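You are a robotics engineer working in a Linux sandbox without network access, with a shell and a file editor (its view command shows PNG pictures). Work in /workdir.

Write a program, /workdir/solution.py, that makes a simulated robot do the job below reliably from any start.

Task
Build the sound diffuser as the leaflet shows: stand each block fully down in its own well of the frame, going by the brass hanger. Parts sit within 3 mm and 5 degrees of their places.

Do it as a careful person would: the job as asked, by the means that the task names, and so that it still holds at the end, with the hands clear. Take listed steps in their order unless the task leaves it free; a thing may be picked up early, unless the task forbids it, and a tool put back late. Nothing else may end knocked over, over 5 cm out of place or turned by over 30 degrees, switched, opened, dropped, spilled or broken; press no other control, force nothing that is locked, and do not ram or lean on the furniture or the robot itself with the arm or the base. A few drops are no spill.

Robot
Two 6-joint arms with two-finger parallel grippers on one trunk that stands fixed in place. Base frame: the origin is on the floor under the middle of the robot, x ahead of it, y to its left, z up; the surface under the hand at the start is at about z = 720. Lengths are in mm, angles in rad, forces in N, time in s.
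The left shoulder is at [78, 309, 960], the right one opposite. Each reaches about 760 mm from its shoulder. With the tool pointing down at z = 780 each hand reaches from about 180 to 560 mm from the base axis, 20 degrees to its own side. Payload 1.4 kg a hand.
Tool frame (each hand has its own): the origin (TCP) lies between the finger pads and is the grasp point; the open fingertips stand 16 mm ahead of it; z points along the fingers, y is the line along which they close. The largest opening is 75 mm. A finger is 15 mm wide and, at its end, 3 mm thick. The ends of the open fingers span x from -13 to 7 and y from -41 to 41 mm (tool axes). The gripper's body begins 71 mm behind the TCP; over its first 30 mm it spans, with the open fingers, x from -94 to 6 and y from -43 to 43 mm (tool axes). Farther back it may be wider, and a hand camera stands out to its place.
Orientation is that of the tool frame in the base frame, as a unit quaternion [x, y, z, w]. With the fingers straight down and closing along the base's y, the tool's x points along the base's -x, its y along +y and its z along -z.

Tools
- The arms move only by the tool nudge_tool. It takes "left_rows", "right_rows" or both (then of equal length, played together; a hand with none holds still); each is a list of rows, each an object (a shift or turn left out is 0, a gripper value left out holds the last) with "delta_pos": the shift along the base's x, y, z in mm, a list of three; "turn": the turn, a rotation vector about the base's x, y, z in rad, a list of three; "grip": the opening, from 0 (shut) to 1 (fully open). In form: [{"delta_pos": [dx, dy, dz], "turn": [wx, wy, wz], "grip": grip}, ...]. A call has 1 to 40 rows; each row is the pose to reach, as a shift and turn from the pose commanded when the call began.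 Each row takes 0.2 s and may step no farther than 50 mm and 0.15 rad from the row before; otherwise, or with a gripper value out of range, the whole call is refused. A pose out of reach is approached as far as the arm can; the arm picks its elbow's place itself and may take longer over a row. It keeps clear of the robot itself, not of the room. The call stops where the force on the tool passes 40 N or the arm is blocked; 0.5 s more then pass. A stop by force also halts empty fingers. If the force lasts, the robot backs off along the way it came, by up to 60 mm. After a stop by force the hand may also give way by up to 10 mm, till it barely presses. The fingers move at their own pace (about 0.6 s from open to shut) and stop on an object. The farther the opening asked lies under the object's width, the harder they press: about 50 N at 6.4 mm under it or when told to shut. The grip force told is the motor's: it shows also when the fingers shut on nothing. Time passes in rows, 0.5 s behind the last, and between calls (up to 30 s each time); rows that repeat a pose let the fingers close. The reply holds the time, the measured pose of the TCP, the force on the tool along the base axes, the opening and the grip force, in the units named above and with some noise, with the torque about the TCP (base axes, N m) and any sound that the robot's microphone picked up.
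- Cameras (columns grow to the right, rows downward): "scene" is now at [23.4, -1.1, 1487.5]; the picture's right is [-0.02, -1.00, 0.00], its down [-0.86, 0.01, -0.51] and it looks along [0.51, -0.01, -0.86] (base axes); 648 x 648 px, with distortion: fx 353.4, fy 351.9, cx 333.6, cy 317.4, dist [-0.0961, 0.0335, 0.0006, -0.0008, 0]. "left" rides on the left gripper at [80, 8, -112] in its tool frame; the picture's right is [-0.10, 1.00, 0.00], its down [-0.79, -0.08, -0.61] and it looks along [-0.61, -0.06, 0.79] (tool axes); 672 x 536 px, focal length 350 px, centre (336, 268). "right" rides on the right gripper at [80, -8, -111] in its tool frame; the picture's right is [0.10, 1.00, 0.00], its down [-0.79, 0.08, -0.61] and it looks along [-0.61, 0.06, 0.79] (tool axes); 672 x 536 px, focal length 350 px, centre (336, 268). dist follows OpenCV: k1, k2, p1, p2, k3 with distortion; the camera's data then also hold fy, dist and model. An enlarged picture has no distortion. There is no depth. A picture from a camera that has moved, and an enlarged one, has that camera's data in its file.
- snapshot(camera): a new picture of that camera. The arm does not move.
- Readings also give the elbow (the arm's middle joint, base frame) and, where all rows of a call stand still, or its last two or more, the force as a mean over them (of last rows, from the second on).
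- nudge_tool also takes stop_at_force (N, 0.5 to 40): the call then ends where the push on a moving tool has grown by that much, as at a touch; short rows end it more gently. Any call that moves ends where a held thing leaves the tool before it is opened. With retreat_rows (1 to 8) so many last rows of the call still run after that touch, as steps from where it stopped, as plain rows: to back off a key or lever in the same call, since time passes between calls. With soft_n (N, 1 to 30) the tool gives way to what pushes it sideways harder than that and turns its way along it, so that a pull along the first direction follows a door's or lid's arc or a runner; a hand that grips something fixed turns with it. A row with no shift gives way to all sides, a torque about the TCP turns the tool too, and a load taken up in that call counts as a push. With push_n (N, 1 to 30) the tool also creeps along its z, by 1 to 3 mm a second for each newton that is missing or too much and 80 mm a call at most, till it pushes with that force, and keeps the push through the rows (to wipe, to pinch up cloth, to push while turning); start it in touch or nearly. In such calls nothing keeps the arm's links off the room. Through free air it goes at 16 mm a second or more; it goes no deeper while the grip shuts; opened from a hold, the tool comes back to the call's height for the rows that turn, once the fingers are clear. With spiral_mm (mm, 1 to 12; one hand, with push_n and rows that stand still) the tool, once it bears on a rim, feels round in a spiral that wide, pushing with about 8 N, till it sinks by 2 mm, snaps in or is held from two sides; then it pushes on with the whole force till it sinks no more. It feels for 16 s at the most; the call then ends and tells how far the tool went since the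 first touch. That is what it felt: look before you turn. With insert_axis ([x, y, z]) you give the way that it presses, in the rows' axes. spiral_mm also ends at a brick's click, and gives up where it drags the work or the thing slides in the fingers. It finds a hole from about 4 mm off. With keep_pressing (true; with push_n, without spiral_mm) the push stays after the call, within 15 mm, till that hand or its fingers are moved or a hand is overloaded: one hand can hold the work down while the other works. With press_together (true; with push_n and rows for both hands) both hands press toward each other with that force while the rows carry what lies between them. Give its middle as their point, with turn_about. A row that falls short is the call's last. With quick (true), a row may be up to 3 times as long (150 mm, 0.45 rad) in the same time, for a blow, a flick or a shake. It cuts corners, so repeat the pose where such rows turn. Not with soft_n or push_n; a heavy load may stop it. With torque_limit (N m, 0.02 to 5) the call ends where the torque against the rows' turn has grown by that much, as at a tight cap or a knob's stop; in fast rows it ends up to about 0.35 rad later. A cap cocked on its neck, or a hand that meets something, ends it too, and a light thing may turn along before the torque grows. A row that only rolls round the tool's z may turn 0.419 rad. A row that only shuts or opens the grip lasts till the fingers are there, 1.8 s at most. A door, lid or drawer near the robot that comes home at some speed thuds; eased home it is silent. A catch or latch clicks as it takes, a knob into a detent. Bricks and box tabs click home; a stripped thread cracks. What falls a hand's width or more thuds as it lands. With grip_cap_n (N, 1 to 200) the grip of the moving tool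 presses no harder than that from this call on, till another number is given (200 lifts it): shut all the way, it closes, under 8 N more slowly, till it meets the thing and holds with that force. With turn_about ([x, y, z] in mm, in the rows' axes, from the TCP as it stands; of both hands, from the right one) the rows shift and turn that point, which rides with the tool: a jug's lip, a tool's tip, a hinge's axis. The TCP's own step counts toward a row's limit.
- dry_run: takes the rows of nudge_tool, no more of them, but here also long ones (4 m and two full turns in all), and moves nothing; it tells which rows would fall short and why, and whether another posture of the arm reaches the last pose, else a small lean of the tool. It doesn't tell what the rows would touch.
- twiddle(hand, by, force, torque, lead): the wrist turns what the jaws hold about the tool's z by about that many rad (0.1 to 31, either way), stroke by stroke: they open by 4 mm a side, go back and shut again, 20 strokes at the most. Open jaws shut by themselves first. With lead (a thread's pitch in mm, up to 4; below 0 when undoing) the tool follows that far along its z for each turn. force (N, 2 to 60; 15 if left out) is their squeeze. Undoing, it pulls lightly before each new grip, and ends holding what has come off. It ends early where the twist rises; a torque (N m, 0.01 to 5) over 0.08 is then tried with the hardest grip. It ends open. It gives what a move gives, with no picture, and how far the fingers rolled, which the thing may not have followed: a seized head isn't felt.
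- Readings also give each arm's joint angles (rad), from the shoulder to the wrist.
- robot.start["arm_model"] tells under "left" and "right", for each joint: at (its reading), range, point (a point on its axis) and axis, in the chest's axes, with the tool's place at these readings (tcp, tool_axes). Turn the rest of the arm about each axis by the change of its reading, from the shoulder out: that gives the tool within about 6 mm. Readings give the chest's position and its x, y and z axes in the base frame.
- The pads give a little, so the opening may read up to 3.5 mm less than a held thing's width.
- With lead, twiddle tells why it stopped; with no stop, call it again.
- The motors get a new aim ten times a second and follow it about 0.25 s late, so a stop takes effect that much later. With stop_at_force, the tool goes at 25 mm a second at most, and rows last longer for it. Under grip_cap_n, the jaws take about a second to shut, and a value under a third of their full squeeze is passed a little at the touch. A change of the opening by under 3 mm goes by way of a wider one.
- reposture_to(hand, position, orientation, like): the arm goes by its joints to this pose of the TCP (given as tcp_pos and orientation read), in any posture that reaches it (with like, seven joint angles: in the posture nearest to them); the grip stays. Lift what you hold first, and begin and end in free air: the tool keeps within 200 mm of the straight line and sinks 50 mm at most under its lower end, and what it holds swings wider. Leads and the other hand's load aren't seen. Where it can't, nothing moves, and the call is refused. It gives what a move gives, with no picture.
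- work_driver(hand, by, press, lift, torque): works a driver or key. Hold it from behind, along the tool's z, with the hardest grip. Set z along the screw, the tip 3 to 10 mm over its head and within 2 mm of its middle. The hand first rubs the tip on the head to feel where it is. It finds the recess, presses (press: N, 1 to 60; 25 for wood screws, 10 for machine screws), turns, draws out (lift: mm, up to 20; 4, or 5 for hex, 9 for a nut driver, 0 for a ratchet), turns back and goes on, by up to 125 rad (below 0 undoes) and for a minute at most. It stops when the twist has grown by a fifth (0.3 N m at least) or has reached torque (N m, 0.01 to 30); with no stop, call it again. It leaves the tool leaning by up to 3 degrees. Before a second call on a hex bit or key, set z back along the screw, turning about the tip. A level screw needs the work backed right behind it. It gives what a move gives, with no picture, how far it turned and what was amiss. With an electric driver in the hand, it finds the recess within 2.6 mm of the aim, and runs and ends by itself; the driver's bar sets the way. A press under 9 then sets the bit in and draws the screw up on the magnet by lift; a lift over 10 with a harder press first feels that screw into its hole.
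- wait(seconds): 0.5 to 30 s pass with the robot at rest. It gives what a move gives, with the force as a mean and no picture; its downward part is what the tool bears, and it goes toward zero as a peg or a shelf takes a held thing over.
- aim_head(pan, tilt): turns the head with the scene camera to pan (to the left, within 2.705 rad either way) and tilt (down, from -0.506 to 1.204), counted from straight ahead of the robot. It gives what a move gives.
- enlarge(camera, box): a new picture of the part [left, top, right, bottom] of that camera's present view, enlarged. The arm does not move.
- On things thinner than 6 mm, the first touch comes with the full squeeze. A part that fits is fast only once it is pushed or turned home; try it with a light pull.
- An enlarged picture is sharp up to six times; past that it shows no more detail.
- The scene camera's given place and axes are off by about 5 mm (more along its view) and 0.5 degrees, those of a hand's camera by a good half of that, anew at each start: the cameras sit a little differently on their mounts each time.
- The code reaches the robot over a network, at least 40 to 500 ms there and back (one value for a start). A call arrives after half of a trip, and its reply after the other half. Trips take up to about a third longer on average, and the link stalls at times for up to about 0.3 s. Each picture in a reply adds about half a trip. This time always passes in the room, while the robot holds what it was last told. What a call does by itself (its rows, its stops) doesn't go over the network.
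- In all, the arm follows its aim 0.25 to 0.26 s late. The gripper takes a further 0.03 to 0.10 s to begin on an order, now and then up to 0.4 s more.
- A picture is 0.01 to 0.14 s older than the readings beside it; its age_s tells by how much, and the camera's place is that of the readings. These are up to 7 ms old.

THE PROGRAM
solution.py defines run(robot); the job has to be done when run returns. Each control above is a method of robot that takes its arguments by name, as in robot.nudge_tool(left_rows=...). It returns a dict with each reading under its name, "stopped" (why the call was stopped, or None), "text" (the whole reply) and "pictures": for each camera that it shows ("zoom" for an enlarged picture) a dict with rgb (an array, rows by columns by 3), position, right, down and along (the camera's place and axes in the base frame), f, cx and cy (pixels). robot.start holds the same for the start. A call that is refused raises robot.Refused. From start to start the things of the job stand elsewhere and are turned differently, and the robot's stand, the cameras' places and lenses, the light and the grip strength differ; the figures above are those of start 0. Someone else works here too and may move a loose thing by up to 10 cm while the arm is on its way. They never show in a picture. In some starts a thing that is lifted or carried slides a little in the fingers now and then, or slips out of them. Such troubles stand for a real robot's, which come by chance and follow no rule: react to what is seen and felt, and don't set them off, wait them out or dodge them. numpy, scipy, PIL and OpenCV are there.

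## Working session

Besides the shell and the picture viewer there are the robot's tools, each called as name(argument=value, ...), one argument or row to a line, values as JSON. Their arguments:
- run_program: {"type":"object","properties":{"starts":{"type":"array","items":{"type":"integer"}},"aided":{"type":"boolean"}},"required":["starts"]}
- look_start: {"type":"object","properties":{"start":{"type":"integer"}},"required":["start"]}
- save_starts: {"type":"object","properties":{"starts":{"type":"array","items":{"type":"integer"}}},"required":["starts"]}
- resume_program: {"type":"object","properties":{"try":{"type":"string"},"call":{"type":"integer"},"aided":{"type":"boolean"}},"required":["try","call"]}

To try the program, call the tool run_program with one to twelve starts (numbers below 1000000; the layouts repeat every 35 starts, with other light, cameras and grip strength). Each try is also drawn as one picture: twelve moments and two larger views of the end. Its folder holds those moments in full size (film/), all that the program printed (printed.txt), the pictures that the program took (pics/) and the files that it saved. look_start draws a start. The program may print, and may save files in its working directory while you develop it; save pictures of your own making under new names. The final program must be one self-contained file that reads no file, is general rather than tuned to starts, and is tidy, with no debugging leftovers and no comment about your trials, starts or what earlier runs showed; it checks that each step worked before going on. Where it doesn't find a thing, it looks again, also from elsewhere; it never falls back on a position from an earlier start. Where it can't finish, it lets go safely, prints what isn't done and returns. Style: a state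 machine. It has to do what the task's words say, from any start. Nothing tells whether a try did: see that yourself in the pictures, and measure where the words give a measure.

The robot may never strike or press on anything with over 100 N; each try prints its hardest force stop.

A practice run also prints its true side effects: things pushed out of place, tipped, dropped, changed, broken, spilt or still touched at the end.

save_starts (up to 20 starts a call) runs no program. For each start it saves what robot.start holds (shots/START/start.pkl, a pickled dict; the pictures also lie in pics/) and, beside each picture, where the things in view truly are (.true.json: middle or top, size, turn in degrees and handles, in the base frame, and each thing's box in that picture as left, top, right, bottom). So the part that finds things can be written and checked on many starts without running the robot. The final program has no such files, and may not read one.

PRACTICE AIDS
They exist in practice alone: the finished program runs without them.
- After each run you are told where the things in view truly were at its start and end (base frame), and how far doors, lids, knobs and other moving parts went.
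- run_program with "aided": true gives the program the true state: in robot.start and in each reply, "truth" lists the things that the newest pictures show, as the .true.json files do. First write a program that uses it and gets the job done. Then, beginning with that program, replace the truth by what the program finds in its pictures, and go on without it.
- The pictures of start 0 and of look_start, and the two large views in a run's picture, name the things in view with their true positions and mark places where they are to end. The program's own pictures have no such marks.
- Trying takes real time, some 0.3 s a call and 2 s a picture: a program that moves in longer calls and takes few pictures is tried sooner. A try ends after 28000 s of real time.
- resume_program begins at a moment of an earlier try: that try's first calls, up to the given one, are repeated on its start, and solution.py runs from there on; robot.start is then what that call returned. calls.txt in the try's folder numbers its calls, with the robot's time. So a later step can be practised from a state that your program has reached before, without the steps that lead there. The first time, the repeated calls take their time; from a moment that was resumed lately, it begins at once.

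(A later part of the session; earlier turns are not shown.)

```bash
cd /workdir && wc -l src/* dev/* && cat src/a_base.py src/b_things.py
```

```text
   105 src/a_base.py
   174 src/b_things.py
   311 src/c_vision.py
   157 src/d_robot.py
   255 src/e_scene.py
   262 src/f_arm.py
   231 src/g_plan.py
   376 src/z_job.py
   323 dev/armfit.pkl
     1 dev/both.sh
     9 dev/build.py
    27 dev/col0.py
    69 dev/debug.py
     6 dev/ed.py
    21 dev/grip.py
    14 dev/ins.py
    16 dev/kin0.py
    45 dev/lib0.py
    37 dev/mounts.pkl
     1 dev/par.sh
    18 dev/r1.py
     9 dev/raw.py
    21 dev/reach.py
    28 dev/rep.py
     7 dev/sh.py
   299 dev/steps.pkl
    43 dev/t1.py
    12 dev/t10.py
    31 dev/t11.py
    12 dev/t2.py
    19 dev/t3.py
    14 dev/t4.py
     9 dev/t5.py
    42 dev/t6.py
    16 dev/t7.py
    12 dev/t8.py
     7 dev/t9.py
    29 dev/util.py
     8 dev/v1.py
    12 dev/v2.py
    14 dev/v3.py
    15 dev/x0.py
    32 dev/x1.py
    38 dev/x2.py
  3187 total
"""Builds the sound diffuser: stands nine blocks in the wells of the frame as the leaflet shows.

The head camera finds the frame, its hanger, the blocks and the leaflet's plan. The arms' readings are too
rough for the wells, so every grasp and every insertion is steered by fitting box models of the things to
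the hand camera's pictures. A state machine (Job, at the end) runs the steps and checks each of them.

Lengths are in mm and angles in rad. A pose is a 4 x 4 matrix; a twist is (shift, turn) about the origin.
"""
import enum
import itertools

import cv2
import numpy as np
from scipy.optimize import linear_sum_assignment
from scipy.spatial.transform import Rotation

DEG = np.pi / 180
X, Y, Z = np.eye(3)

TABLE_Z = 720.0
TRAY_FLOOR = 5.0
TRAY_RIM = 12.0
BLOCK_WIDTH = 45.0
BLOCK_CHAMFER = 2.0
BLOCK_HEIGHT = {"brown": 40.0, "yellow": 60.0, "blue": 80.0, "red": 100.0}  # in the order of the leaflet's steps
BLOCK_COUNT = {"brown": 2, "yellow": 3, "blue": 2, "red": 2}
FRAME_WIDTH = 165.0
FRAME_HEIGHT = 36.0
WELL_PITCH = 50.4
WELL_WIDTH = 46.4
WELL_DEPTH = 18.0
WELLS = list(itertools.product((-1, 0, 1), repeat=2))


# ---------------------------------------------------------------- geometry

def pose(rotation=np.eye(3), position=(0, 0, 0)):
    matrix = np.eye(4)
    matrix[:3, :3] = rotation
    matrix[:3, 3] = position
    return matrix


def turned(vector):
    return Rotation.from_rotvec(vector).as_matrix()


def turn_of(rotation):
    return Rotation.from_matrix(rotation).as_rotvec()


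def inverse(matrix):
    return pose(matrix[:3, :3].T, -matrix[:3, :3].T @ matrix[:3, 3])


def shifted(matrix, shift):
    return pose(matrix[:3, :3], matrix[:3, 3] + shift)


def to_world(matrix, points):
    return points @ matrix[:3, :3].T + matrix[:3, 3]


def at_each(matrices, points):
    """The points as placed by each of several poses."""
    return points @ np.swapaxes(matrices[:, :3, :3], 1, 2) + matrices[:, None, :3, 3]


def to_local(matrix, points):
    return (points - matrix[:3, 3]) @ matrix[:3, :3]


def length(vectors):
    return np.linalg.norm(vectors, axis=-1)


def unit(vectors):
    return vectors / (length(vectors)[..., None] + 1e-12)


def difference(start, end):
    """The shift and the turn that lead from one pose to another."""
    return end[:3, 3] - start[:3, 3], turn_of(end[:3, :3] @ start[:3, :3].T)


def twists(centre, shifts=(), turns=()):
    """Twists, as columns, for the given shifts and for the given turns about centre."""
    columns = [np.r_[shift, 0, 0, 0] for shift in shifts] + [np.r_[np.cross(centre, turn), turn] for turn in turns]
    return np.array(columns, float).T


def motions(rows, centre):
    """The rigid motions for small twists (one a row), exact in their turn about centre."""
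    result = np.tile(np.eye(4), (len(rows), 1, 1))
    result[:, :3, :3] = turned(rows[:, 3:])
    result[:, :3, 3] = rows[:, :3] + np.cross(rows[:, 3:], centre) + centre - result[:, :3, :3] @ centre
    return result


def grid(*axes):
    return np.array(list(itertools.product(*axes)), float)


def spaced(low, high, step):
    return np.linspace(low, high, max(2, int(round((high - low) / step)) + 1))


# ---------------------------------------------------------------- models of the things

# Kinds of points. A glancing one is on the contour of a face that is seen so flatly that it loses its colour.
CONTOUR, GLANCING, CREASE, RIM, FACE = range(5)
GLANCE = 0.4
QUARTER_TURNS = [pose(turned(quarter * 90 * DEG * Z)) for quarter in range(4)]
FLAT_STANCES = [[turned(yaw * DEG * Z) for yaw in range(0, 90, 10)],
                [turned(yaw * DEG * Z) @ turned(90 * DEG * Y) for yaw in range(0, 180, 10)]]
TILTED_STANCES = Rotation.random(400, random_state=0).as_matrix()
# Points of the hanger around its hole, in the frame's axes.
HANGER = np.array([(-FRAME_WIDTH / 2 - 13 + x, y, 2 - FRAME_HEIGHT / 2)
                   for x, y in grid(spaced(-12, 9, 3), spaced(-12, 12, 3)) if 6 < np.hypot(x, y) < 13])


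class Outline:
    """Sample points of a thing as one camera sees it, each with its kind and its outward direction."""

    def __init__(self, points, outward, kinds):
        self.points, self.outward, self.kinds = points, outward, kinds

    def __len__(self):
        return len(self.kinds)

    def __getitem__(self, which):
        return Outline(self.points[which], self.outward[which], self.kinds[which])

    def __add__(self, other):
        return Outline(np.r_[self.points, other.points], np.r_[self.outward, other.outward],
                       np.r_[self.kinds, other.kinds])


class Box:
    """A solid box, as an obstacle and as something that hides other things."""

    def __init__(self, place, size):
        self.pose = place
        self.half = np.array(size, float) / 2

    @property
    def centre(self):
        return self.pose[:3, 3]

    def corners(self):
        return to_world(self.pose, grid((-1, 1), (-1, 1), (-1, 1)) * self.half)

    def surface(self, step):
        points = grid(*(spaced(-half, half, step) for half in self.half))
        return to_world(self.pose, points[np.isclose(np.abs(points), self.half).any(axis=1)])

    def top(self):
        return self.centre[2] + np.abs(self.pose[2, :3]) @ self.half

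    def bottom(self):
        return 2 * self.centre[2] - self.top()

    def distance(self, points):
        """Signed distance of the points from the box."""
        beyond = np.abs(to_local(self.pose, points)) - self.half
        return length(np.maximum(beyond, 0)) + np.minimum(beyond.max(axis=-1), 0)

    def hides(self, eye, points, margin=0.0):
        origin = to_local(self.pose, eye)
        rays = to_local(self.pose, points) - origin + 1e-9
        first, second = (-self.half - margin - origin) / rays, (self.half + margin - origin) / rays
        entry, leave = np.minimum(first, second).max(axis=-1), np.maximum(first, second).min(axis=-1)
        return (entry < leave) & (entry < 1) & (leave > 0)


WORK_AREA = Box(pose(position=(470, 0, TABLE_Z)), (620, 1400, 400))
TABLE_WITH_TRAYS = Box(WORK_AREA.pose, (900, 1600, 2 * TRAY_RIM))
ROBOT_BODY = Box(pose(position=(0, 0, 860)), (320, 800, 200))


class Thing(Box):
    """A box of one colour whose edges can be matched to pictures."""

    def __init__(self, colour, place, size, chamfer, step):
        super().__init__(place, size)
        self.colour, self.chamfer = colour, chamfer
        axes, edges, faces = np.eye(3), [], []
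        for along, a, b in ((0, 1, 2), (1, 2, 0), (2, 0, 1)):
            for sign_a, sign_b, at in grid((-1, 1), (-1, 1), spaced(4 - self.half[along], self.half[along] - 4, step)):
                first, second = sign_a * axes[a], sign_b * axes[b]
                edges.append(((first + second) * (self.half - chamfer) + at * axes[along], first, second))
            inner = [spaced(7 - self.half[k], self.half[k] - 7, 3.5 * step) for k in (a, b)]
            for sign, u, v in grid((-1, 1), *inner):
                faces.append((sign * axes[along] * self.half + u * axes[a] + v * axes[b], sign * axes[along]))
        self.edges, self.faces = np.swapaxes(edges, 0, 1), np.swapaxes(faces, 0, 1)

    def local_outline(self, eye):
        core, first, second = self.edges
        view = unit(eye - core - self.chamfer * (first + second))
        facing = np.array([(view * first).sum(axis=1), (view * second).sum(axis=1)])
        outward = unit(np.cross(np.cross(first, second), view))
        outward *= np.where((outward * (first + second)).sum(axis=1) < 0, -1, 1)[:, None]
        contour = (facing[0] > 0) != (facing[1] > 0)
        outer = np.where(((outward * (first - second)).sum(axis=1) > 0)[:, None], first, second)
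        points = core + self.chamfer * np.where(contour[:, None], outer, (first + second) / 2)
        kinds = np.where(contour, np.where(facing.max(axis=0) < GLANCE, GLANCING, CONTOUR), CREASE)
        edges = Outline(points, outward, kinds)[contour | (facing.min(axis=0) > 0.12)]
        points, normals = self.faces
        faces = Outline(points, normals, np.full(len(points), FACE))
        return edges + faces[(unit(eye - points) * normals).sum(axis=1) > GLANCE]

    def outline(self, eye):
        local = self.local_outline(to_local(self.pose, eye))
        return Outline(to_world(self.pose, local.points), local.outward @ self.pose[:3, :3].T, local.kinds)

    def freedom(self, shift, turn, lift=0.0, tilt=0.0):
        """How far the thing may be off its pose: along the table, about the vertical, in height, in tilt."""
        return twists(self.centre, (shift * X, shift * Y, lift * Z), (tilt * X, tilt * Y, turn * Z))


class Block(Thing):
    """A block; its z runs along its height. well is the well that it stands fully down in, if any."""

    def __init__(self, colour, place):
        super().__init__(colour, place, (BLOCK_WIDTH, BLOCK_WIDTH, BLOCK_HEIGHT[colour]), BLOCK_CHAMFER, 4.0)
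        self.well, self.held = None, False

    def tilt(self):
        return np.arccos(min(1.0, abs(self.pose[2, 2])))

    def foot(self):
        """The middle of its lower end."""
        return self.centre - np.sign(self.pose[2, 2]) * self.half[2] * self.pose[:3, 2]

    def is_flat(self):
        return np.abs(self.pose[2, :3]).max() > np.cos(2 * DEG)

    def leeway(self):
        """How far the block may be off its pose, as it stands."""
        if self.well:
            return self.freedom(0.4, 0.7 * DEG)
        if self.tilt() < 2 * DEG and self.bottom() < TABLE_Z + 10:
            return self.freedom(2.0, 2 * DEG, 2.0)
        return self.freedom(4.0, 4 * DEG, 5.0, 4 * DEG)


class Frame(Thing):
    """The frame; once the hanger is known, its x points away from the hanger."""

    def __init__(self, place):
        super().__init__("wood", place, (FRAME_WIDTH, FRAME_WIDTH, FRAME_HEIGHT), 0.6, 6.0)
        rims = []
        for well, inward, at in itertools.product(WELLS, (X, Y, -X, -Y), spaced(-18, 18, 6)):
            middle = np.array([*well, 0]) * WELL_PITCH + self.half[2] * Z
            rims.append((middle - inward * WELL_WIDTH / 2 + at * np.cross(Z, inward), inward))
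        self.rims = np.swapaxes(rims, 0, 1)

    def local_outline(self, eye):
        points, inward = self.rims
        outward = unit(np.cross(np.cross(Z, inward), eye - points))
        outward *= np.sign((outward * inward).sum(axis=1))[:, None]
        box = super().local_outline(eye)
        above_shadow = box.points[:, 2] > 8 - self.half[2]
        return box[above_shadow] + Outline(points, outward, np.full(len(points), RIM))

    def mouth(self, well):
        """The pose of the middle of a well's opening."""
        return self.pose @ pose(position=np.array([*well, 0]) * WELL_PITCH + self.half[2] * Z)

    def seat(self, well, colour):
        """The pose of a block that stands fully down in a well."""
        return self.mouth(well) @ pose(position=(BLOCK_HEIGHT[colour] / 2 - WELL_DEPTH) * Z)

    def well_of(self, block):
        """The well that a block stands fully down in, if any."""
        foot = to_local(self.pose, block.foot())
        well = tuple(int(index) for index in np.round(foot[:2] / WELL_PITCH))
        off = foot - (*(WELL_PITCH * np.array(well)), self.half[2] - WELL_DEPTH)
        return well if well in WELLS and np.abs(off).max() < 2.5 and block.tilt() < 3.5 * DEG else None
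```

```bash
cd /workdir && cat src/c_vision.py
```

```text
# ---------------------------------------------------------------- pictures

# Each material's colours from lit to shaded, as (log red/green, log blue/green) against the grey table.
HUES = {
    "brown": ((0.21, -0.09), (0.44, -0.38)),
    "yellow": ((0.21, -0.64), (0.36, -1.80)),
    "blue": ((-0.20, 0.27), (-0.55, 0.46)),
    "red": ((0.55, -0.04), (1.05, -0.38)),
    "wood": ((0.08, -0.14), (0.26, -0.46)),
    "cloth": ((0.51, -0.58), (0.75, -1.05)),
    "grey": ((0.00, 0.00), (0.02, 0.11)),
}


def blurred(image, sigma):
    return cv2.GaussianBlur(image, (0, 0), sigma)


def sample(image, pixels):
    """Interpolated values of an image at an array of (column, row)."""
    if not pixels.size:
        return np.zeros(pixels.shape[:-1] + image.shape[2:], np.float32)
    flat = pixels.reshape(len(pixels), -1, 2).astype(np.float32)
    values = cv2.remap(image, flat, None, cv2.INTER_LINEAR, borderMode=cv2.BORDER_CONSTANT)
    return values.reshape(pixels.shape[:-1] + image.shape[2:])


class Picture:
    """An undistorted picture with its camera's pose and each pixel's share in every material."""

    def __init__(self, data, table=None):
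        self.rgb = blurred(np.asarray(data["rgb"], np.float32), 0.6)
        self.pose = camera_pose(data)
        self.focal = float(data["f"])
        self.middle = np.array([data["cx"], data["cy"]]) - 0.5
        self.size = np.array(self.rgb.shape[1::-1])
        self.clear = data.get("clear", np.ones(self.rgb.shape[:2], np.float32))  # 0 where the room isn't seen
        logs = np.log(blurred(self.rgb, 0.7) + 3)
        self.chroma = logs[..., ::2] - logs[..., 1:2]
        self.table = cast, brightness = table or self.find_table()
        self.chroma -= cast
        self.dim = np.clip(5 - 10 * self.rgb[..., 1] / brightness, 0, 1)  # 1 where it is too dark to trust a colour
        self.shares = self.classify()
        self.smoothed = {}

    @property
    def centre(self):
        return self.pose[:3, 3]

    def find_table(self):
        """The colour cast and the brightness of the most common nearly grey surface, which is the table."""
        usable = (self.rgb[..., 1] > 55) & (self.rgb.max(axis=2) < 240)
        chroma, light = self.chroma[usable][::7], self.rgb[usable][::7, 1]
        cast, brightness = np.array([0.05, -0.12], np.float32), 130.0
        for radius in (0.25, 0.15, 0.1, 0.07, 0.07):
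            near = length(chroma - cast) < radius
            if near.any():
                cast, brightness = np.median(chroma[near], axis=0), np.median(light[near])
        return cast, brightness

    def classify(self):
        misfit = np.array([hue_misfit(self.chroma, name) for name in HUES])
        weights = np.exp((misfit.min(axis=0) - misfit) / 0.025)
        return dict(zip(HUES, weights / weights.sum(axis=0)))

    def project(self, points):
        local = to_local(self.pose, points)
        return local[..., :2] / np.maximum(local[..., 2:], 1.0) * self.focal + self.middle

    def on_plane(self, pixels, height):
        """The points at a height that the pixels show."""
        flat = (np.asarray(pixels, float) - self.middle) / self.focal
        rays = np.concatenate([flat, np.ones_like(flat[..., :1])], axis=-1) @ self.pose[:3, :3].T
        return self.centre + rays * (height - self.centre[2]) / rays[..., 2:]

    def scale(self, points):
        """Pixels to the millimetre at the points."""
        return self.focal / np.maximum(to_local(self.pose, points)[..., 2], 30.0)

    def margin(self, points):
        """How many pixels inside the picture's border the points lie."""
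        pixels = self.project(points)
        inside = np.minimum(pixels, self.size - 1 - pixels).min(axis=-1)
        return np.where(to_local(self.pose, points)[..., 2] > 30, inside, -np.inf)

    def normals(self, outline):
        along = np.cross(outline.outward, unit(outline.points - self.centre))
        pixels = self.project(outline.points)
        normals = unit(self.project(outline.points + along) - pixels)[:, ::-1] * (1, -1)
        return normals * np.sign(((self.project(outline.points + outline.outward) - pixels) * normals).sum(1))[:, None]

    def cover(self, hulls, grow=0):
        """The mask of the pixels that some convex shapes cover, each given by its corners."""
        mask = np.zeros(self.clear.shape, np.uint8)
        for corners in hulls:
            corners = corners[to_local(self.pose, corners)[:, 2] > 10]
            if len(corners) > 2:
                cv2.fillConvexPoly(mask, cv2.convexHull(self.project(corners).round().astype(np.int32)), 1)
        return cv2.dilate(mask, disc(grow)) > 0

    def block_out(self, hulls, grow):
        self.clear[self.cover(hulls, grow)] = 0
        self.smoothed = {}

    def layers(self, colour, sigma):
        """Blurred maps of where a colour is seen, of where something else is seen, and of the brightness."""
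        if (colour, sigma) not in self.smoothed:
            maps = self.shares[colour] * self.clear, (1 - self.shares[colour]) * self.clear, self.rgb.sum(axis=2)
            self.smoothed[colour, sigma] = [blurred(layer, sigma) for layer in maps[:2]] + [blurred(maps[2], sigma / 2)]
        return self.smoothed[colour, sigma]


def camera_pose(data):
    axes = Rotation.from_matrix(np.array([data["right"], data["down"], data["along"]]).T)
    return pose(axes.as_matrix(), data["position"])


def hue_misfit(chroma, name):
    start, end = np.array(HUES[name], np.float32)
    offset, span = chroma - start, end - start
    offset = offset - np.clip(offset @ span / (span @ span), 0, 1)[..., None] * span
    return np.hypot(offset[..., 0], offset[..., 1])


def disc(radius):
    return cv2.getStructuringElement(cv2.MORPH_ELLIPSE, (2 * int(radius) + 1,) * 2)


# ---------------------------------------------------------------- matching models to pictures

def unhidden(picture, thing, things):
    """The part of a thing's outline that none of the other things hides."""
    outline = thing.outline(picture.centre)
    for other in things:
        if other is not thing:
            outline = outline[~other.hides(picture.centre, outline.points, 0.6)]
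    return outline


def in_view(picture, thing, things):
    """The part of a thing's outline that the picture can show."""
    outline = unhidden(picture, thing, things)
    outline = outline[picture.margin(outline.points) > 5]
    if len(outline):
        outline = outline[sample(picture.clear, picture.project(outline.points)) > 0.99]
    return outline


def match(picture, colour, outline, moves, sigma):
    """For each rigid move of an outline, how many of its points agree with the picture's colours."""
    inside, outside, light = picture.layers(colour, sigma)
    pixels = picture.project(at_each(moves, outline.points))
    normals = picture.normals(outline) * (1.0 + 1.2 * sigma)
    total = np.zeros(len(moves))
    for kind in np.unique(outline.kinds):
        at, step = pixels[:, outline.kinds == kind], normals[outline.kinds == kind]
        if kind == FACE:
            scores = 0.6 * sample(inside, at) - 0.3 * sample(outside, at)
        elif kind == CONTOUR:
            scores = sample(inside, at - step) * sample(outside, at + step)
        else:
            drop = sample(light, at - step / 2) - sample(light, at + step / 2)
            scores = 0.6 * np.clip((drop if kind == RIM else np.abs(drop)) / 50, -0.5, 1)
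            if kind == GLANCING:
                scores = np.maximum(scores, sample(inside, at - step)) * sample(outside, at + step)
            else:
                scores *= sample(inside, at)
        total += scores.sum(axis=1)
    return total


def find_edges(picture, colour, outline, reach):
    """Looks across each point of an outline for its edge: gives the offsets in pixels and the strengths."""
    step = 0.5
    pixels, normals = picture.project(outline.points), picture.normals(outline)
    offsets = np.arange(-reach - 3, reach + 3 + step, step)
    line = pixels[:, None] + offsets[:, None] * normals[:, None]
    side = (normals[:, ::-1] * (1.2, -1.2))[:, None]
    rgb = (sample(picture.rgb, line - side) + sample(picture.rgb, line) + sample(picture.rgb, line + side)) / 3
    share, clear = sample(picture.shares[colour], line), sample(picture.clear, line)
    drop = np.roll(rgb, 2, axis=1) - np.roll(rgb, -2, axis=1)
    kinds = outline.kinds[:, None]
    slope = np.where(kinds == RIM, np.maximum(drop.sum(axis=2), 0) / 3 ** 0.5, length(drop))
    may_be = np.maximum(share, 0.5 * np.maximum(sample(picture.dim, line), kinds != CONTOUR))
    before, after = np.roll(may_be, 5, axis=1), np.roll(share, -5, axis=1)
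    either = np.maximum(np.roll(share, 3, axis=1), after)
    fitting = np.select([kinds == RIM, kinds == CREASE], [either, either * before * np.roll(may_be, -5, axis=1)],
                        before * (1 - 0.7 * after))
    peak = (slope >= np.roll(slope, 1, axis=1)) & (slope > np.roll(slope, -1, axis=1)) & (np.abs(offsets) <= reach)
    strength = peak * fitting * (clear > 0.99) * slope ** 2 / (slope ** 2 + np.where(kinds == RIM, 20, 10) ** 2)
    best = (strength * slope ** 0.25 * np.exp(-0.5 * (offsets / reach) ** 2)).argmax(axis=1)
    rows = np.arange(len(best))
    low, top, high = (slope[rows, best + k] for k in (-1, 0, 1))
    fine = np.clip(0.5 * (high - low) / np.maximum(2 * top - low - high, 1e-6), -1, 1)
    return offsets[best] + step * fine, strength[rows, best]


class Evidence:
    """How well a picture bears a thing out.

    Of the count of edge points in view, hits are found and misses are not, though there is light to see them.
    share, from 0 to 1, sums up the edges and the colour of the faces.
    """

    def __init__(self, picture, thing, things):
        outline = in_view(picture, thing, things)
        edge, face = outline[outline.kinds != FACE], picture.project(outline.points[outline.kinds == FACE])
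        self.count, self.hits, self.misses, self.share, self.merit = len(edge), 0, 0, 0.0, 0.0
        if not self.count:
            return
        allowed = 1.0 + np.where(edge.kinds == CREASE, 1.4, 0.5) * picture.scale(edge.points)
        offsets, strength = find_edges(picture, thing.colour, edge, max(3, round(allowed.max())))
        found = (strength > 0.12) & (np.abs(offsets) < allowed)
        both_sides = picture.project(edge.points)[:, None] + picture.normals(edge)[:, None] * [[-2], [2]]
        self.hits = found.sum()
        self.misses = (~found & (sample(picture.dim, both_sides).min(axis=1) < 0.5)).sum()
        self.merit = (found * np.minimum(2.5 * strength, 1)).sum() - self.misses
        right = sample(picture.shares[thing.colour], face) > 0.3
        wrong = ~right * (1 - 0.85 * sample(picture.dim, face))
        self.share = self.hits / np.mean([self.count, self.hits + self.misses])
        self.share *= (right.sum() + 2) / (right.sum() + wrong.sum() + 2)


class Fit:
    """Adjusts the poses of things and cameras until the things' edges lie on those in the pictures.

    freedoms lists pairs of bodies (things or pictures) and twists: each twist moves those bodies together
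    and is one standard deviation of what is believed beforehand.
    """

    def __init__(self, pictures, things, freedoms):
        self.pictures, self.things = pictures, things
        count = sum(columns.shape[1] for _, columns in freedoms)
        self.basis = {body: np.zeros((6, count)) for body in (*pictures, *things)}
        first = 0
        for bodies, columns in freedoms:
            for body in bodies:
                self.basis[body][:, first:first + columns.shape[1]] = columns
            first += columns.shape[1]
        self.start = {body: body.pose for body in self.basis}
        self.state = np.zeros(count)
        self.covariance = np.eye(count)

    def set(self, state):
        self.state = state
        for body, start in self.start.items():
            body.pose = motions((self.basis[body] @ state)[None], start[:3, 3])[0] @ start

    def reset(self):
        self.set(np.zeros_like(self.state))

    def search(self, picture, things, widen=1.0):
        """Finds the rough alignment of some things with one picture, by a shrinking random search."""
        random = np.random.default_rng(0)
        parts, spread = [], []
        for thing in things:
            outline = unhidden(picture, thing, self.things)
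            outline = outline[picture.margin(outline.points) > -40][::2]
            if len(outline) > 3:
                basis = self.basis[thing] - self.basis[picture]
                parts.append((thing, outline, basis))
                spread.extend(length(self.jacobian(picture, outline) @ basis))
        if not parts:
            return
        reach = widen * np.median(spread)
        steps = widen * random.normal(size=(1500, len(self.state)))
        steps[0] = 0
        for share in (0.4, 0.3, 0.2, 0.14, 0.1, 0.07, 0.04, 0.02):
            sigma = int(np.clip(round(share * reach), 2, 12))
            scores = -0.25 * (((self.state + steps) / widen) ** 2).sum(axis=1)
            for thing, outline, basis in parts:
                scores += match(picture, thing.colour, outline, motions(steps @ basis.T, picture.centre), sigma)
            best = steps[np.argsort(-scores)[:25]]
            first, second = best[random.integers(len(best), size=(2, 400))]
            noise = 0.7 * share * widen * random.normal(size=first.shape)
            steps = np.r_[best, first + random.uniform(-0.3, 0.7, (400, 1)) * (second - first) + noise]
        self.set(self.state + best[0])

    @staticmethod
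    def jacobian(picture, outline):
        """Pixels across the edge for each part of a twist."""
        local, normals = to_local(picture.pose, outline.points), picture.normals(outline)
        rows = np.c_[normals, -(normals * local[:, :2]).sum(axis=1) / local[:, 2]] * picture.focal / local[:, 2:]
        rows = rows @ picture.pose[:3, :3].T
        return np.c_[rows, np.cross(outline.points, rows)]

    def refine(self, reaches=(6, 4, 3, 2), things=None):
        """Least squares on the edges found within a shrinking reach, in pixels."""
        for reach in reaches:
            found = []
            for picture, thing in itertools.product(self.pictures, things or self.things):
                outline = in_view(picture, thing, self.things)
                outline = outline[outline.kinds != FACE]
                if len(outline):
                    offsets, strength = find_edges(picture, thing.colour, outline, reach)
                    noise = 0.5 + np.where(outline.kinds == CREASE, 1.2, 0.12) * picture.scale(outline.points)
                    rows = self.jacobian(picture, outline) @ (self.basis[thing] - self.basis[picture])
                    found.append((rows, offsets, noise, strength * (strength > 0.1)))
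            if not found:
                return
            rows, offsets, noise, strength = (np.concatenate(part) for part in zip(*found))
            step = np.zeros(len(self.state))
            for slack in (0.6, 0.4, 0.25, 0.15, 0.15):
                outlying = (offsets - rows @ step) / (noise + slack * reach)
                weights = strength / (2 * noise) ** 2 / (1 + outlying ** 2) ** 2
                information = rows.T @ (rows * weights[:, None]) + np.eye(len(step))
                step = np.linalg.solve(information, rows.T @ (weights * offsets) - self.state)
            self.covariance = np.linalg.inv(information)
            self.set(self.state + step)
```

```bash
cd /workdir && cat src/d_robot.py
```

```text
# ---------------------------------------------------------------- model of the robot

SIDE = {"left": 1, "right": -1}
FULL_OPENING = 75.0
UPPER_ARM, FOREARM, FOREARM_BEND, WRIST_LINK = 264.0, 252.2, 0.2402, 74.0
SHOULDER_OFFSET = 20.0
WRIST_IN_TOOL = np.array([-44.0, 0.0, -166.3])
# A finger from its tip to its root, in tool axes: z, x of its back edge, thickness.
FINGER = np.array([(16, -4, 2.4), (12, -9, 3.0), (2, -16.8, 4.9), (-12, -28.3, 7.4), (-17, -33, 8.9),
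                   (-37, -56, 17.4), (-45, -76, 21), (-50, -96, 23), (-64, -96, 24)])
FINGER_FRONT = 6.4
TOOL_DOWN = np.diag([-1.0, 1.0, -1.0])


def finger_section(z):
    """The x of a finger's back edge and its thickness at z."""
    return (np.interp(-z, -FINGER[:, 0], FINGER[:, k]) for k in (1, 2))


def tool_axes(heading, lean):
    """The tool pointing down, leant forward about its closing line, with forward at the heading."""
    return turned(heading * Z) @ turned(-lean * Y) @ TOOL_DOWN


def between(start, end, shares):
    """Tool poses on the straight way between two; the heading never passes through backward."""
    shares = np.asarray(shares)[:, None]
    first, last = Rotation.from_matrix([start[:3, :3] @ TOOL_DOWN, end[:3, :3] @ TOOL_DOWN]).as_euler("ZYX")
    poses = np.tile(np.eye(4), (len(shares), 1, 1))
    poses[:, :3, :3] = Rotation.from_euler("ZYX", first + shares * (last - first)).as_matrix() @ TOOL_DOWN
    poses[:, :3, 3] = start[:3, 3] + shares * (end - start)[:3, 3]
    return poses


class Gripper:
    """The shape of a hand, in its tool frame."""

    def __init__(self, side):
        self.parts = [Box(pose(position=centre), size) for centre, size in (
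            ((-45, 0, -75), (102, 92, 26)), ((-54, 0, -140), (80, 60, 110)),
            ((30, 5 * side, -122), (100, 16, 10)), ((87, 8 * side, -122), (30, 24, 30)))]
        finger = []
        for z in np.r_[16:-20:-4, -20:-65:-7]:
            back, thickness = finger_section(z)
            finger += [(x, y, z) for x in spaced(back, FINGER_FRONT, 6 if z > -20 else 12) for y in (0, thickness)]
        self.finger = np.array(finger)
        self.body = np.concatenate([part.surface(18) for part in self.parts])

    def fingers(self, opening):
        finger = self.finger + opening / 2 * Y
        return np.r_[finger, finger * (1, -1, 1)]

    def points(self, opening):
        return np.r_[self.fingers(opening), self.body]

    def hulls(self, opening, camera=True):
        hulls = [part.corners() for part in self.parts[:None if camera else 2]]
        for sign, rows in itertools.product((-1, 1), (FINGER[:5], FINGER[4:6], FINGER[5:])):
            hulls.append(np.array([(x, sign * (opening / 2 + y), z) for z, back, thickness in rows
                                   for x in (back, FINGER_FRONT) for y in (0, thickness)]))
        return hulls


class Fingertips:
    """The open fingers' silhouette in their own camera."""

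    colour = "dark"

    def __init__(self, opening):
        self.pose = np.eye(4)
        z = np.arange(13.0, -26.0, -1.0)
        back, thickness = finger_section(z)
        outer = np.c_[np.full_like(z, FINGER_FRONT), opening / 2 + thickness, z]
        inner = np.c_[back, np.full_like(z, opening / 2), z][z > -8]
        end = np.array([(FINGER_FRONT - 1, opening / 2 + y, FINGER[0, 0]) for y in (0.9, 1.2, 1.5)])
        points = np.r_[outer, inner, end]
        outward = np.repeat([Y, -Y, X], [len(outer), len(inner), len(end)], axis=0)
        along = np.concatenate([np.gradient(part, axis=0) for part in (outer, inner, end)])
        self.points, self.outward, self.along = (np.r_[a, a * (1, -1, 1)] for a in (points, outward, along))

    def outline(self, eye):
        outward = unit(np.cross(self.along, eye - self.points))
        outward *= np.sign((outward * self.outward).sum(axis=1))[:, None]
        return Outline(self.points, outward, np.full(len(outward), CONTOUR))


def corner_angle(first, second, opposite):
    """A triangle's angle between two of its sides."""
    return np.arccos(np.clip((first ** 2 + second ** 2 - opposite ** 2) / (2 * first * second), -1, 1))


class Linkage:
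    """An arm's kinematics: a turret, three parallel joints, a swivel and a roll."""

    def __init__(self, hand, start):
        model = start["arm_model"][hand]
        self.side = SIDE[hand]
        self.base = np.array(start["chest position"]) + (*model["point"][0][:2], 0)
        self.limits = np.delete(model["range"], 2, axis=0)

    def angles(self, tool):
        """The joint angles for a tool pose, or for each of several."""
        x, y, z = np.moveaxis(tool[..., :3, :3] @ WRIST_IN_TOOL + tool[..., :3, 3] - self.base, -1, 0)
        azimuth = np.arctan2(y, x)
        # The tool's axes seen from above: their real parts point outward, their imaginary parts across.
        flat = (tool[..., 0, :3] + 1j * tool[..., 1, :3]) * np.exp(-1j * azimuth)[..., None]
        pitch, swivel = np.arctan2(-tool[..., 2, 2], flat[..., 2].real), np.arcsin(np.clip(flat[..., 2].imag, -1, 1))
        roll = np.arctan2(flat[..., 0].imag, flat[..., 1].imag)
        out, up = np.hypot(x, y) - SHOULDER_OFFSET - WRIST_LINK * np.cos(pitch), z + WRIST_LINK * np.sin(pitch)
        lift = np.arctan2(out, up) - corner_angle(UPPER_ARM, np.hypot(out, up), FOREARM)
        bend = np.pi + FOREARM_BEND - corner_angle(UPPER_ARM, FOREARM, np.hypot(out, up))
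        return np.stack([-self.side * azimuth, lift, bend, pitch - lift - bend + np.pi / 2,
                         np.pi / 2 + self.side * swivel, -self.side * roll], axis=-1)

    def room(self, tool):
        """The least angle that a joint has left at a tool pose; a straight elbow counts as an end."""
        angles = self.angles(tool)
        to_ends = np.minimum(angles - self.limits[:, 0], self.limits[:, 1] - angles).min(axis=-1)
        return np.minimum(to_ends, 0.35 * (angles[..., 2] - FOREARM_BEND) - 0.03)

    def solve(self, tool):
        """The joint angles for a tool pose, with a point and the axis of each joint."""
        angles = self.angles(tool)
        out, across, _ = turned(-self.side * angles[0] * Z).T
        wrist_link = turned(angles[1:4].sum() * across) @ Z
        shoulder, wrist = self.base + SHOULDER_OFFSET * out, to_world(tool, WRIST_IN_TOOL)
        points = [self.base, shoulder, shoulder + UPPER_ARM * turned(angles[1] * across) @ Z,
                  wrist - WRIST_LINK * wrist_link, wrist, wrist]
        axes = [-self.side * Z, across, across, across, self.side * np.cross(wrist_link, across), -self.side * tool[:3, 2]]
        return angles, np.array(points), np.array(axes)

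    def jacobian(self, tool):
        """The twist of the tool for each joint, as columns."""
        _, points, axes = self.solve(tool)
        return np.c_[np.cross(points, axes), axes].T


def find_mount(picture, mount, opening):
    """Corrects a hand camera's pose in its tool frame by where it sees the fingers; None if it cannot tell."""
    tips = Fingertips(opening)
    picture.pose, picture.dim = mount, np.zeros_like(picture.dim)
    light = picture.rgb.mean(axis=2)
    top = int(picture.project(tips.points)[:, 1].min())
    backdrop = np.median(light[max(top - 80, 0):max(top - 20, 10)])
    best = None, 0.75
    for level in (0.55, 0.7, 0.85):
        picture.pose, picture.smoothed = mount, {}
        picture.shares["dark"] = np.clip(0.5 + 6 * (level - light / backdrop), 0, 1)
        fit = Fit([picture], [tips], [([picture], twists(picture.centre, (mount[:3, :3] * (4, 4, 6)).T))])
        fit.search(picture, [tips])
        fit.refine()
        share = Evidence(picture, tips, [tips]).share
        if share > best[1]:
            best = picture.pose, share
    return best[0]
```

```bash
cd /workdir && cat src/e_scene.py
```

```text
# ---------------------------------------------------------------- finding the things

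def joined(tiles, focal):
    """One picture's data from several enlarged parts of the same view."""
    maps = []
    for tile in tiles:
        scale = focal / tile["f"]
        maps.append(np.c_[scale * np.eye(2), scale * (0.5 - np.array([tile["cx"], tile["cy"]]))])
    low = np.min([warp[:, 2] for warp in maps], axis=0)
    high = np.max([warp @ (*tile["rgb"].shape[1::-1], 1) for warp, tile in zip(maps, tiles)], axis=0)
    total = 0
    for warp, tile in zip(maps, tiles):
        weight = np.outer(*(np.bartlett(count) for count in tile["rgb"].shape[:2]))[..., None]
        layers = np.dstack([tile["rgb"] * weight, weight]).astype(np.float32)
        total += cv2.warpAffine(layers, warp - np.outer(low, Z), tuple((high - low).astype(int)))
    return dict(tiles[0], rgb=total[..., :3] / (total[..., 3:] + 1e-9), f=focal, cx=0.5 - low[0], cy=0.5 - low[1],
                clear=cv2.erode((total[..., 3] > 0).astype(np.float32), disc(2)))


def blobs(mask, closing, opening):
    """The outer contours of a mask, once gaps and thin parts of the given radii are gone."""
    mask = cv2.morphologyEx(mask.astype(np.uint8), cv2.MORPH_CLOSE, disc(closing))
    mask = cv2.morphologyEx(mask, cv2.MORPH_OPEN, disc(opening))
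    return cv2.findContours(mask, cv2.RETR_EXTERNAL, cv2.CHAIN_APPROX_NONE)[0]


def quadrangle(contour):
    """The corners of the four straight sides that best follow a contour."""
    points = contour[:, 0].astype(np.float32)
    rough = cv2.boxPoints(cv2.minAreaRect(points))
    sides = length(points[:, None] - (rough + np.roll(rough, 1, axis=0)) / 2).argmin(axis=1)
    if np.bincount(sides, minlength=4).min() < 5:
        return rough
    lines = [cv2.fitLine(points[sides == side], cv2.DIST_WELSCH, 1.5, 0.01, 0.01).ravel() for side in range(4)]
    lines = np.array([(dy, -dx, dx * y - dy * x) for dx, dy, x, y in lines])
    corners = np.cross(lines, np.roll(lines, 1, axis=0))
    return corners[:, :2] / corners[:, 2:] if np.abs(corners[:, 2]).min() > 0.5 else rough


def read_plan(picture):
    """The colour for each well, from the leaflet's view from above; None if the picture doesn't show that."""
    colours = [colour for colour, count in BLOCK_COUNT.items() for _ in range(count)]
    paper = cv2.morphologyEx(blurred(picture.rgb, 1.5), cv2.MORPH_CLOSE, np.ones((161, 161), np.uint8))
    inked = (picture.rgb < 0.7 * paper).any(axis=2)
    cells = np.array(WELLS)[:, None] * WELL_PITCH + grid(*[spaced(-10, 10, 5)] * 2)
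    corners = np.float32([(1, 1), (-1, 1), (-1, -1), (1, -1)]) * FRAME_WIDTH / 2
    best = None, 0.18
    for contour in blobs(inked, 0, 12):
        quad = cv2.convexHull(quadrangle(contour), clockwise=True)
        if len(quad) != 4 or not np.isclose(cv2.contourArea(contour), cv2.contourArea(quad), rtol=0.15):
            continue
        maps = [cv2.getPerspectiveTransform(np.roll(corners, turn, axis=0), quad) for turn in range(4)]
        tabs = [-sample(picture.chroma[..., 1], cv2.perspectiveTransform(HANGER[None, :, :2], warp)).mean()
                for warp in maps]
        chroma = sample(picture.chroma, cv2.perspectiveTransform(cells, maps[int(np.argmax(tabs))]))
        misfit = np.array([hue_misfit(chroma, colour).mean(axis=1) for colour in colours]).T
        rows, columns = linear_sum_assignment(misfit)
        worst = (misfit[rows, columns] / 2 + length(chroma.std(axis=1))).max()
        if worst < best[1] and max(tabs) > 0.2 + sorted(tabs)[-2]:
            best = {well: colours[column] for well, column in zip(WELLS, columns)}, worst
    return best[0]


def sweep(picture, thing, things, places, radius, step, axes=(X, Y)):
    """Slides a thing around each of some poses; gives the pose that suits the picture best for each, best first."""
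    shifts = grid(*[spaced(-radius, radius, step)] * 2) @ axes
    moves = np.array([pose(position=shift) for shift in shifts])
    found = []
    for thing.pose in places:
        outline = unhidden(picture, thing, things)
        if len(outline) > 10:
            sigma = max(2, int(0.5 * step * picture.scale(thing.centre)))
            scores = match(picture, thing.colour, outline, moves, sigma) / (len(outline) + 30)
            found.append((scores.max(), moves[scores.argmax()] @ thing.pose))
    return [place for _, place in sorted(found, key=lambda entry: -entry[0])]


class Scene:
    """What is known of the frame and the blocks."""

    def __init__(self):
        self.frame = None
        self.blocks = []

    @property
    def things(self):
        return [self.frame] * (self.frame is not None) + self.blocks

    @property
    def seated(self):
        return [block for block in self.blocks if block.well]

    @property
    def loose(self):
        return [block for block in self.blocks if not block.well and not block.held]

    def block_in(self, well):
        return next((block for block in self.blocks if block.well == well), None)

    def missing(self):
        return [colour for colour, count in BLOCK_COUNT.items()
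                if sum(block.colour == colour for block in self.blocks) < count]

    def freedom_of(self, thing, scale=1.0):
        """How far a thing may be off its pose; the frame carries the blocks that stand in it."""
        if thing is self.frame:
            return [thing, *self.seated], scale * thing.freedom(1.2, 0.7 * DEG)
        return [thing], scale * thing.leeway()

    def height_in_well(self, block):
        """How far a block is from being fully down."""
        return block.foot()[2] - self.frame.top() + WELL_DEPTH

    def move_frame(self, place):
        move = place @ inverse(self.frame.pose)
        for thing in (self.frame, *self.seated):
            thing.pose = move @ thing.pose

    def fit_frame(self, picture):
        """Settles the frame on the nearest edges and tells how well it suits them."""
        fit = Fit([picture], self.things, [self.freedom_of(self.frame, 4)])
        fit.search(picture, [self.frame, *self.seated])
        fit.refine(things=[self.frame])
        seen = Evidence(picture, self.frame, self.things)
        return seen.share * seen.count / (seen.count + 10)

    def find_frame(self, picture):
        """Finds the frame where it was, or else anywhere; its turn is kept as near as may be to the old one."""
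        known = self.frame and self.frame.pose
        if self.frame and self.fit_frame(picture) > 0.55:
            return True
        probe = Frame(pose(position=(TABLE_Z + FRAME_HEIGHT / 2) * Z))
        before = probe.pose if known is None else known
        self.frame = self.frame or Frame(before)
        wood = picture.shares["wood"] * picture.clear
        detail = blurred(np.abs(cv2.Laplacian(picture.rgb[..., 1], -1)) * cv2.erode(wood, disc(3)), 40)
        best = before, 0.4
        for _ in range(5):
            pixel = cv2.minMaxLoc(detail)[3]
            cv2.circle(detail, pixel, 110, 0, -1)
            middle = picture.on_plane(pixel, before[2, 3])
            places = [pose(turned(yaw * DEG * Z) @ before[:3, :3], middle) for yaw in range(-45, 45, 5)]
            for place in sweep(picture, probe, [], places, 60, 3)[:2]:
                self.move_frame(place)
                share = self.fit_frame(picture)
                if share > best[1]:
                    best = self.frame.pose, share
            if best[1] > 0.7:
                break
        self.move_frame(best[0])
        if best[0] is before and known is None:
            self.frame = None
        return best[0] is not before

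    def hanger_signs(self, picture):
        """For each side of the frame, how much of a hanger's place is in view and how much of that is brass."""
        brass = picture.shares["yellow"] + picture.shares["wood"] * (picture.rgb[..., 0] > 240)
        signs = []
        for turn in QUARTER_TURNS:
            points = to_world(self.frame.pose @ turn, HANGER)
            pixels = picture.project(points)
            seen = sample(picture.clear, pixels) > 0.99
            for thing in self.things:
                seen &= ~thing.hides(picture.centre, points, 2)
            signs.append((seen.mean(), sample(brass, pixels)[seen].sum() / (seen.sum() + 3)))
        return np.array(signs)

    def find_blocks(self, picture):
        """Keeps the blocks that the picture bears out or cannot show, and looks for the others."""
        unseen = []
        for block in sorted(self.seated + self.loose, key=lambda block: length(block.centre - picture.centre)):
            fit = Fit([picture], self.things, [self.freedom_of(block)])
            fit.refine(things=[block])
            seen = Evidence(picture, block, self.things)
            stays = seen.share > (0.45 if block.well else 0.6) and block.well == self.frame.well_of(block)
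            if seen.count < 25 or block.well:
                fit.reset()
            if seen.count < 25:
                unseen += [block] * (not block.well)
            elif not stays:
                note("gone", block.colour, block.well, seen.share, seen.count) #DBG
                self.blocks.remove(block)
        self.blocks = [block for block in self.blocks if block not in unseen]
        self.add_blocks(picture)
        for block in unseen:
            if block.colour in self.missing():
                self.blocks.append(block)

    def add_blocks(self, picture):
        for stances, enough in ((FLAT_STANCES, 0.75), (FLAT_STANCES, 0.7), (FLAT_STANCES + [TILTED_STANCES], 0.5)):
            for colour, pixel in self.unexplained(picture):
                if colour in self.missing():
                    self.add_block(picture, colour, pixel, stances, enough)

    def unexplained(self, picture):
        """The colour and the middle of each patch that could be a missing block, the nearest first."""
        scale = picture.focal / length(self.frame.centre - picture.centre)
        patches = []
        for colour in self.missing():
            known = picture.cover([block.corners() for block in self.blocks if block.colour == colour], 2)
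            mask = (picture.shares[colour] * picture.clear > 0.5) & ~known
            for contour in blobs(mask, 2 * scale, 4 * scale):
                pixel = contour[:, 0].mean(axis=0)
                point = picture.on_plane(pixel, TABLE_Z + 30)
                if WORK_AREA.distance(point) < 0 and 300 < cv2.contourArea(contour) / picture.scale(point) ** 2 < 16000:
                    patches.append((length(point - picture.centre), colour, pixel))
        return [patch[1:] for patch in sorted(patches, key=lambda patch: patch[0])]

    def add_block(self, picture, colour, pixel, stances, enough):
        """Tries a block in each stance on each support at a pixel, and keeps the best if it is good enough."""
        block = Block(colour, np.eye(4))
        things = [*self.things, block]
        floors = [TABLE_Z + TRAY_FLOOR / 2]
        if self.frame.distance(picture.on_plane(pixel, self.frame.top() + 30) - 30 * Z) < 20:
            floors += [self.frame.top() - WELL_DEPTH, self.frame.top()]
        best = None, enough
        for floor, (rank, rotations) in itertools.product(floors, enumerate(stances)):
            places = [pose(turn, picture.on_plane(pixel, floor + np.abs(turn[2]) @ block.half)) for turn in rotations]
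            tilted = rotations is TILTED_STANCES
            for block.pose in sweep(picture, block, things, places, 16 if tilted else 40, 4)[:8 if tilted else 2]:
                fit = Fit([picture], things, [([block], 2 * block.leeway())])
                if tilted:
                    fit.search(picture, [block])
                fit.refine(things=[block])
                seen = Evidence(picture, block, things)
                share = seen.share * seen.count / (seen.count + 4) - 0.03 * rank ** 2 - 0.3 * self.overlaps(block)
                if share > best[1]:
                    best = block.pose, share
        if best[0] is not None:
            block.pose = best[0]
            block.well = self.frame.well_of(block)
            note("found", colour, block.centre, block.tilt() / DEG, block.well, best[1]) #DBG
            self.blocks.append(block)

    def overlaps(self, block):
        """Whether a block reaches into another thing, or floats or sinks beside the frame."""
        if self.frame.well_of(block):
            return self.block_in(self.frame.well_of(block)) is not None
        core = to_world(block.pose, grid(*[(-0.7, 0, 0.7)] * 3) * block.half)
        floats = block.bottom() > TABLE_Z + 10 and block.is_flat() and self.frame.distance(block.centre) > 52
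        sunk = abs(block.bottom() - self.frame.top() + WELL_DEPTH) < 3 and block.is_flat()
        return floats or sunk or any(thing.distance(core).min() < -2 for thing in self.things)


def bare_spots(picture):
    """Points in front of the robot around which the picture shows nothing but table."""
    light = picture.rgb[..., 1]
    grey = picture.shares["grey"] * picture.clear > 0.5
    spots = grid(spaced(280, 520, 10), spaced(-500, 500, 10), [TABLE_Z])
    pixels = picture.project(spots)
    bare = grey & (light > 0.5 * np.percentile(sample(light, pixels), 60))
    room = cv2.distanceTransform(cv2.medianBlur(bare.astype(np.uint8), 5), cv2.DIST_L2, 5)
    return spots[sample(room, pixels) > 42 * picture.scale(spots)]
```

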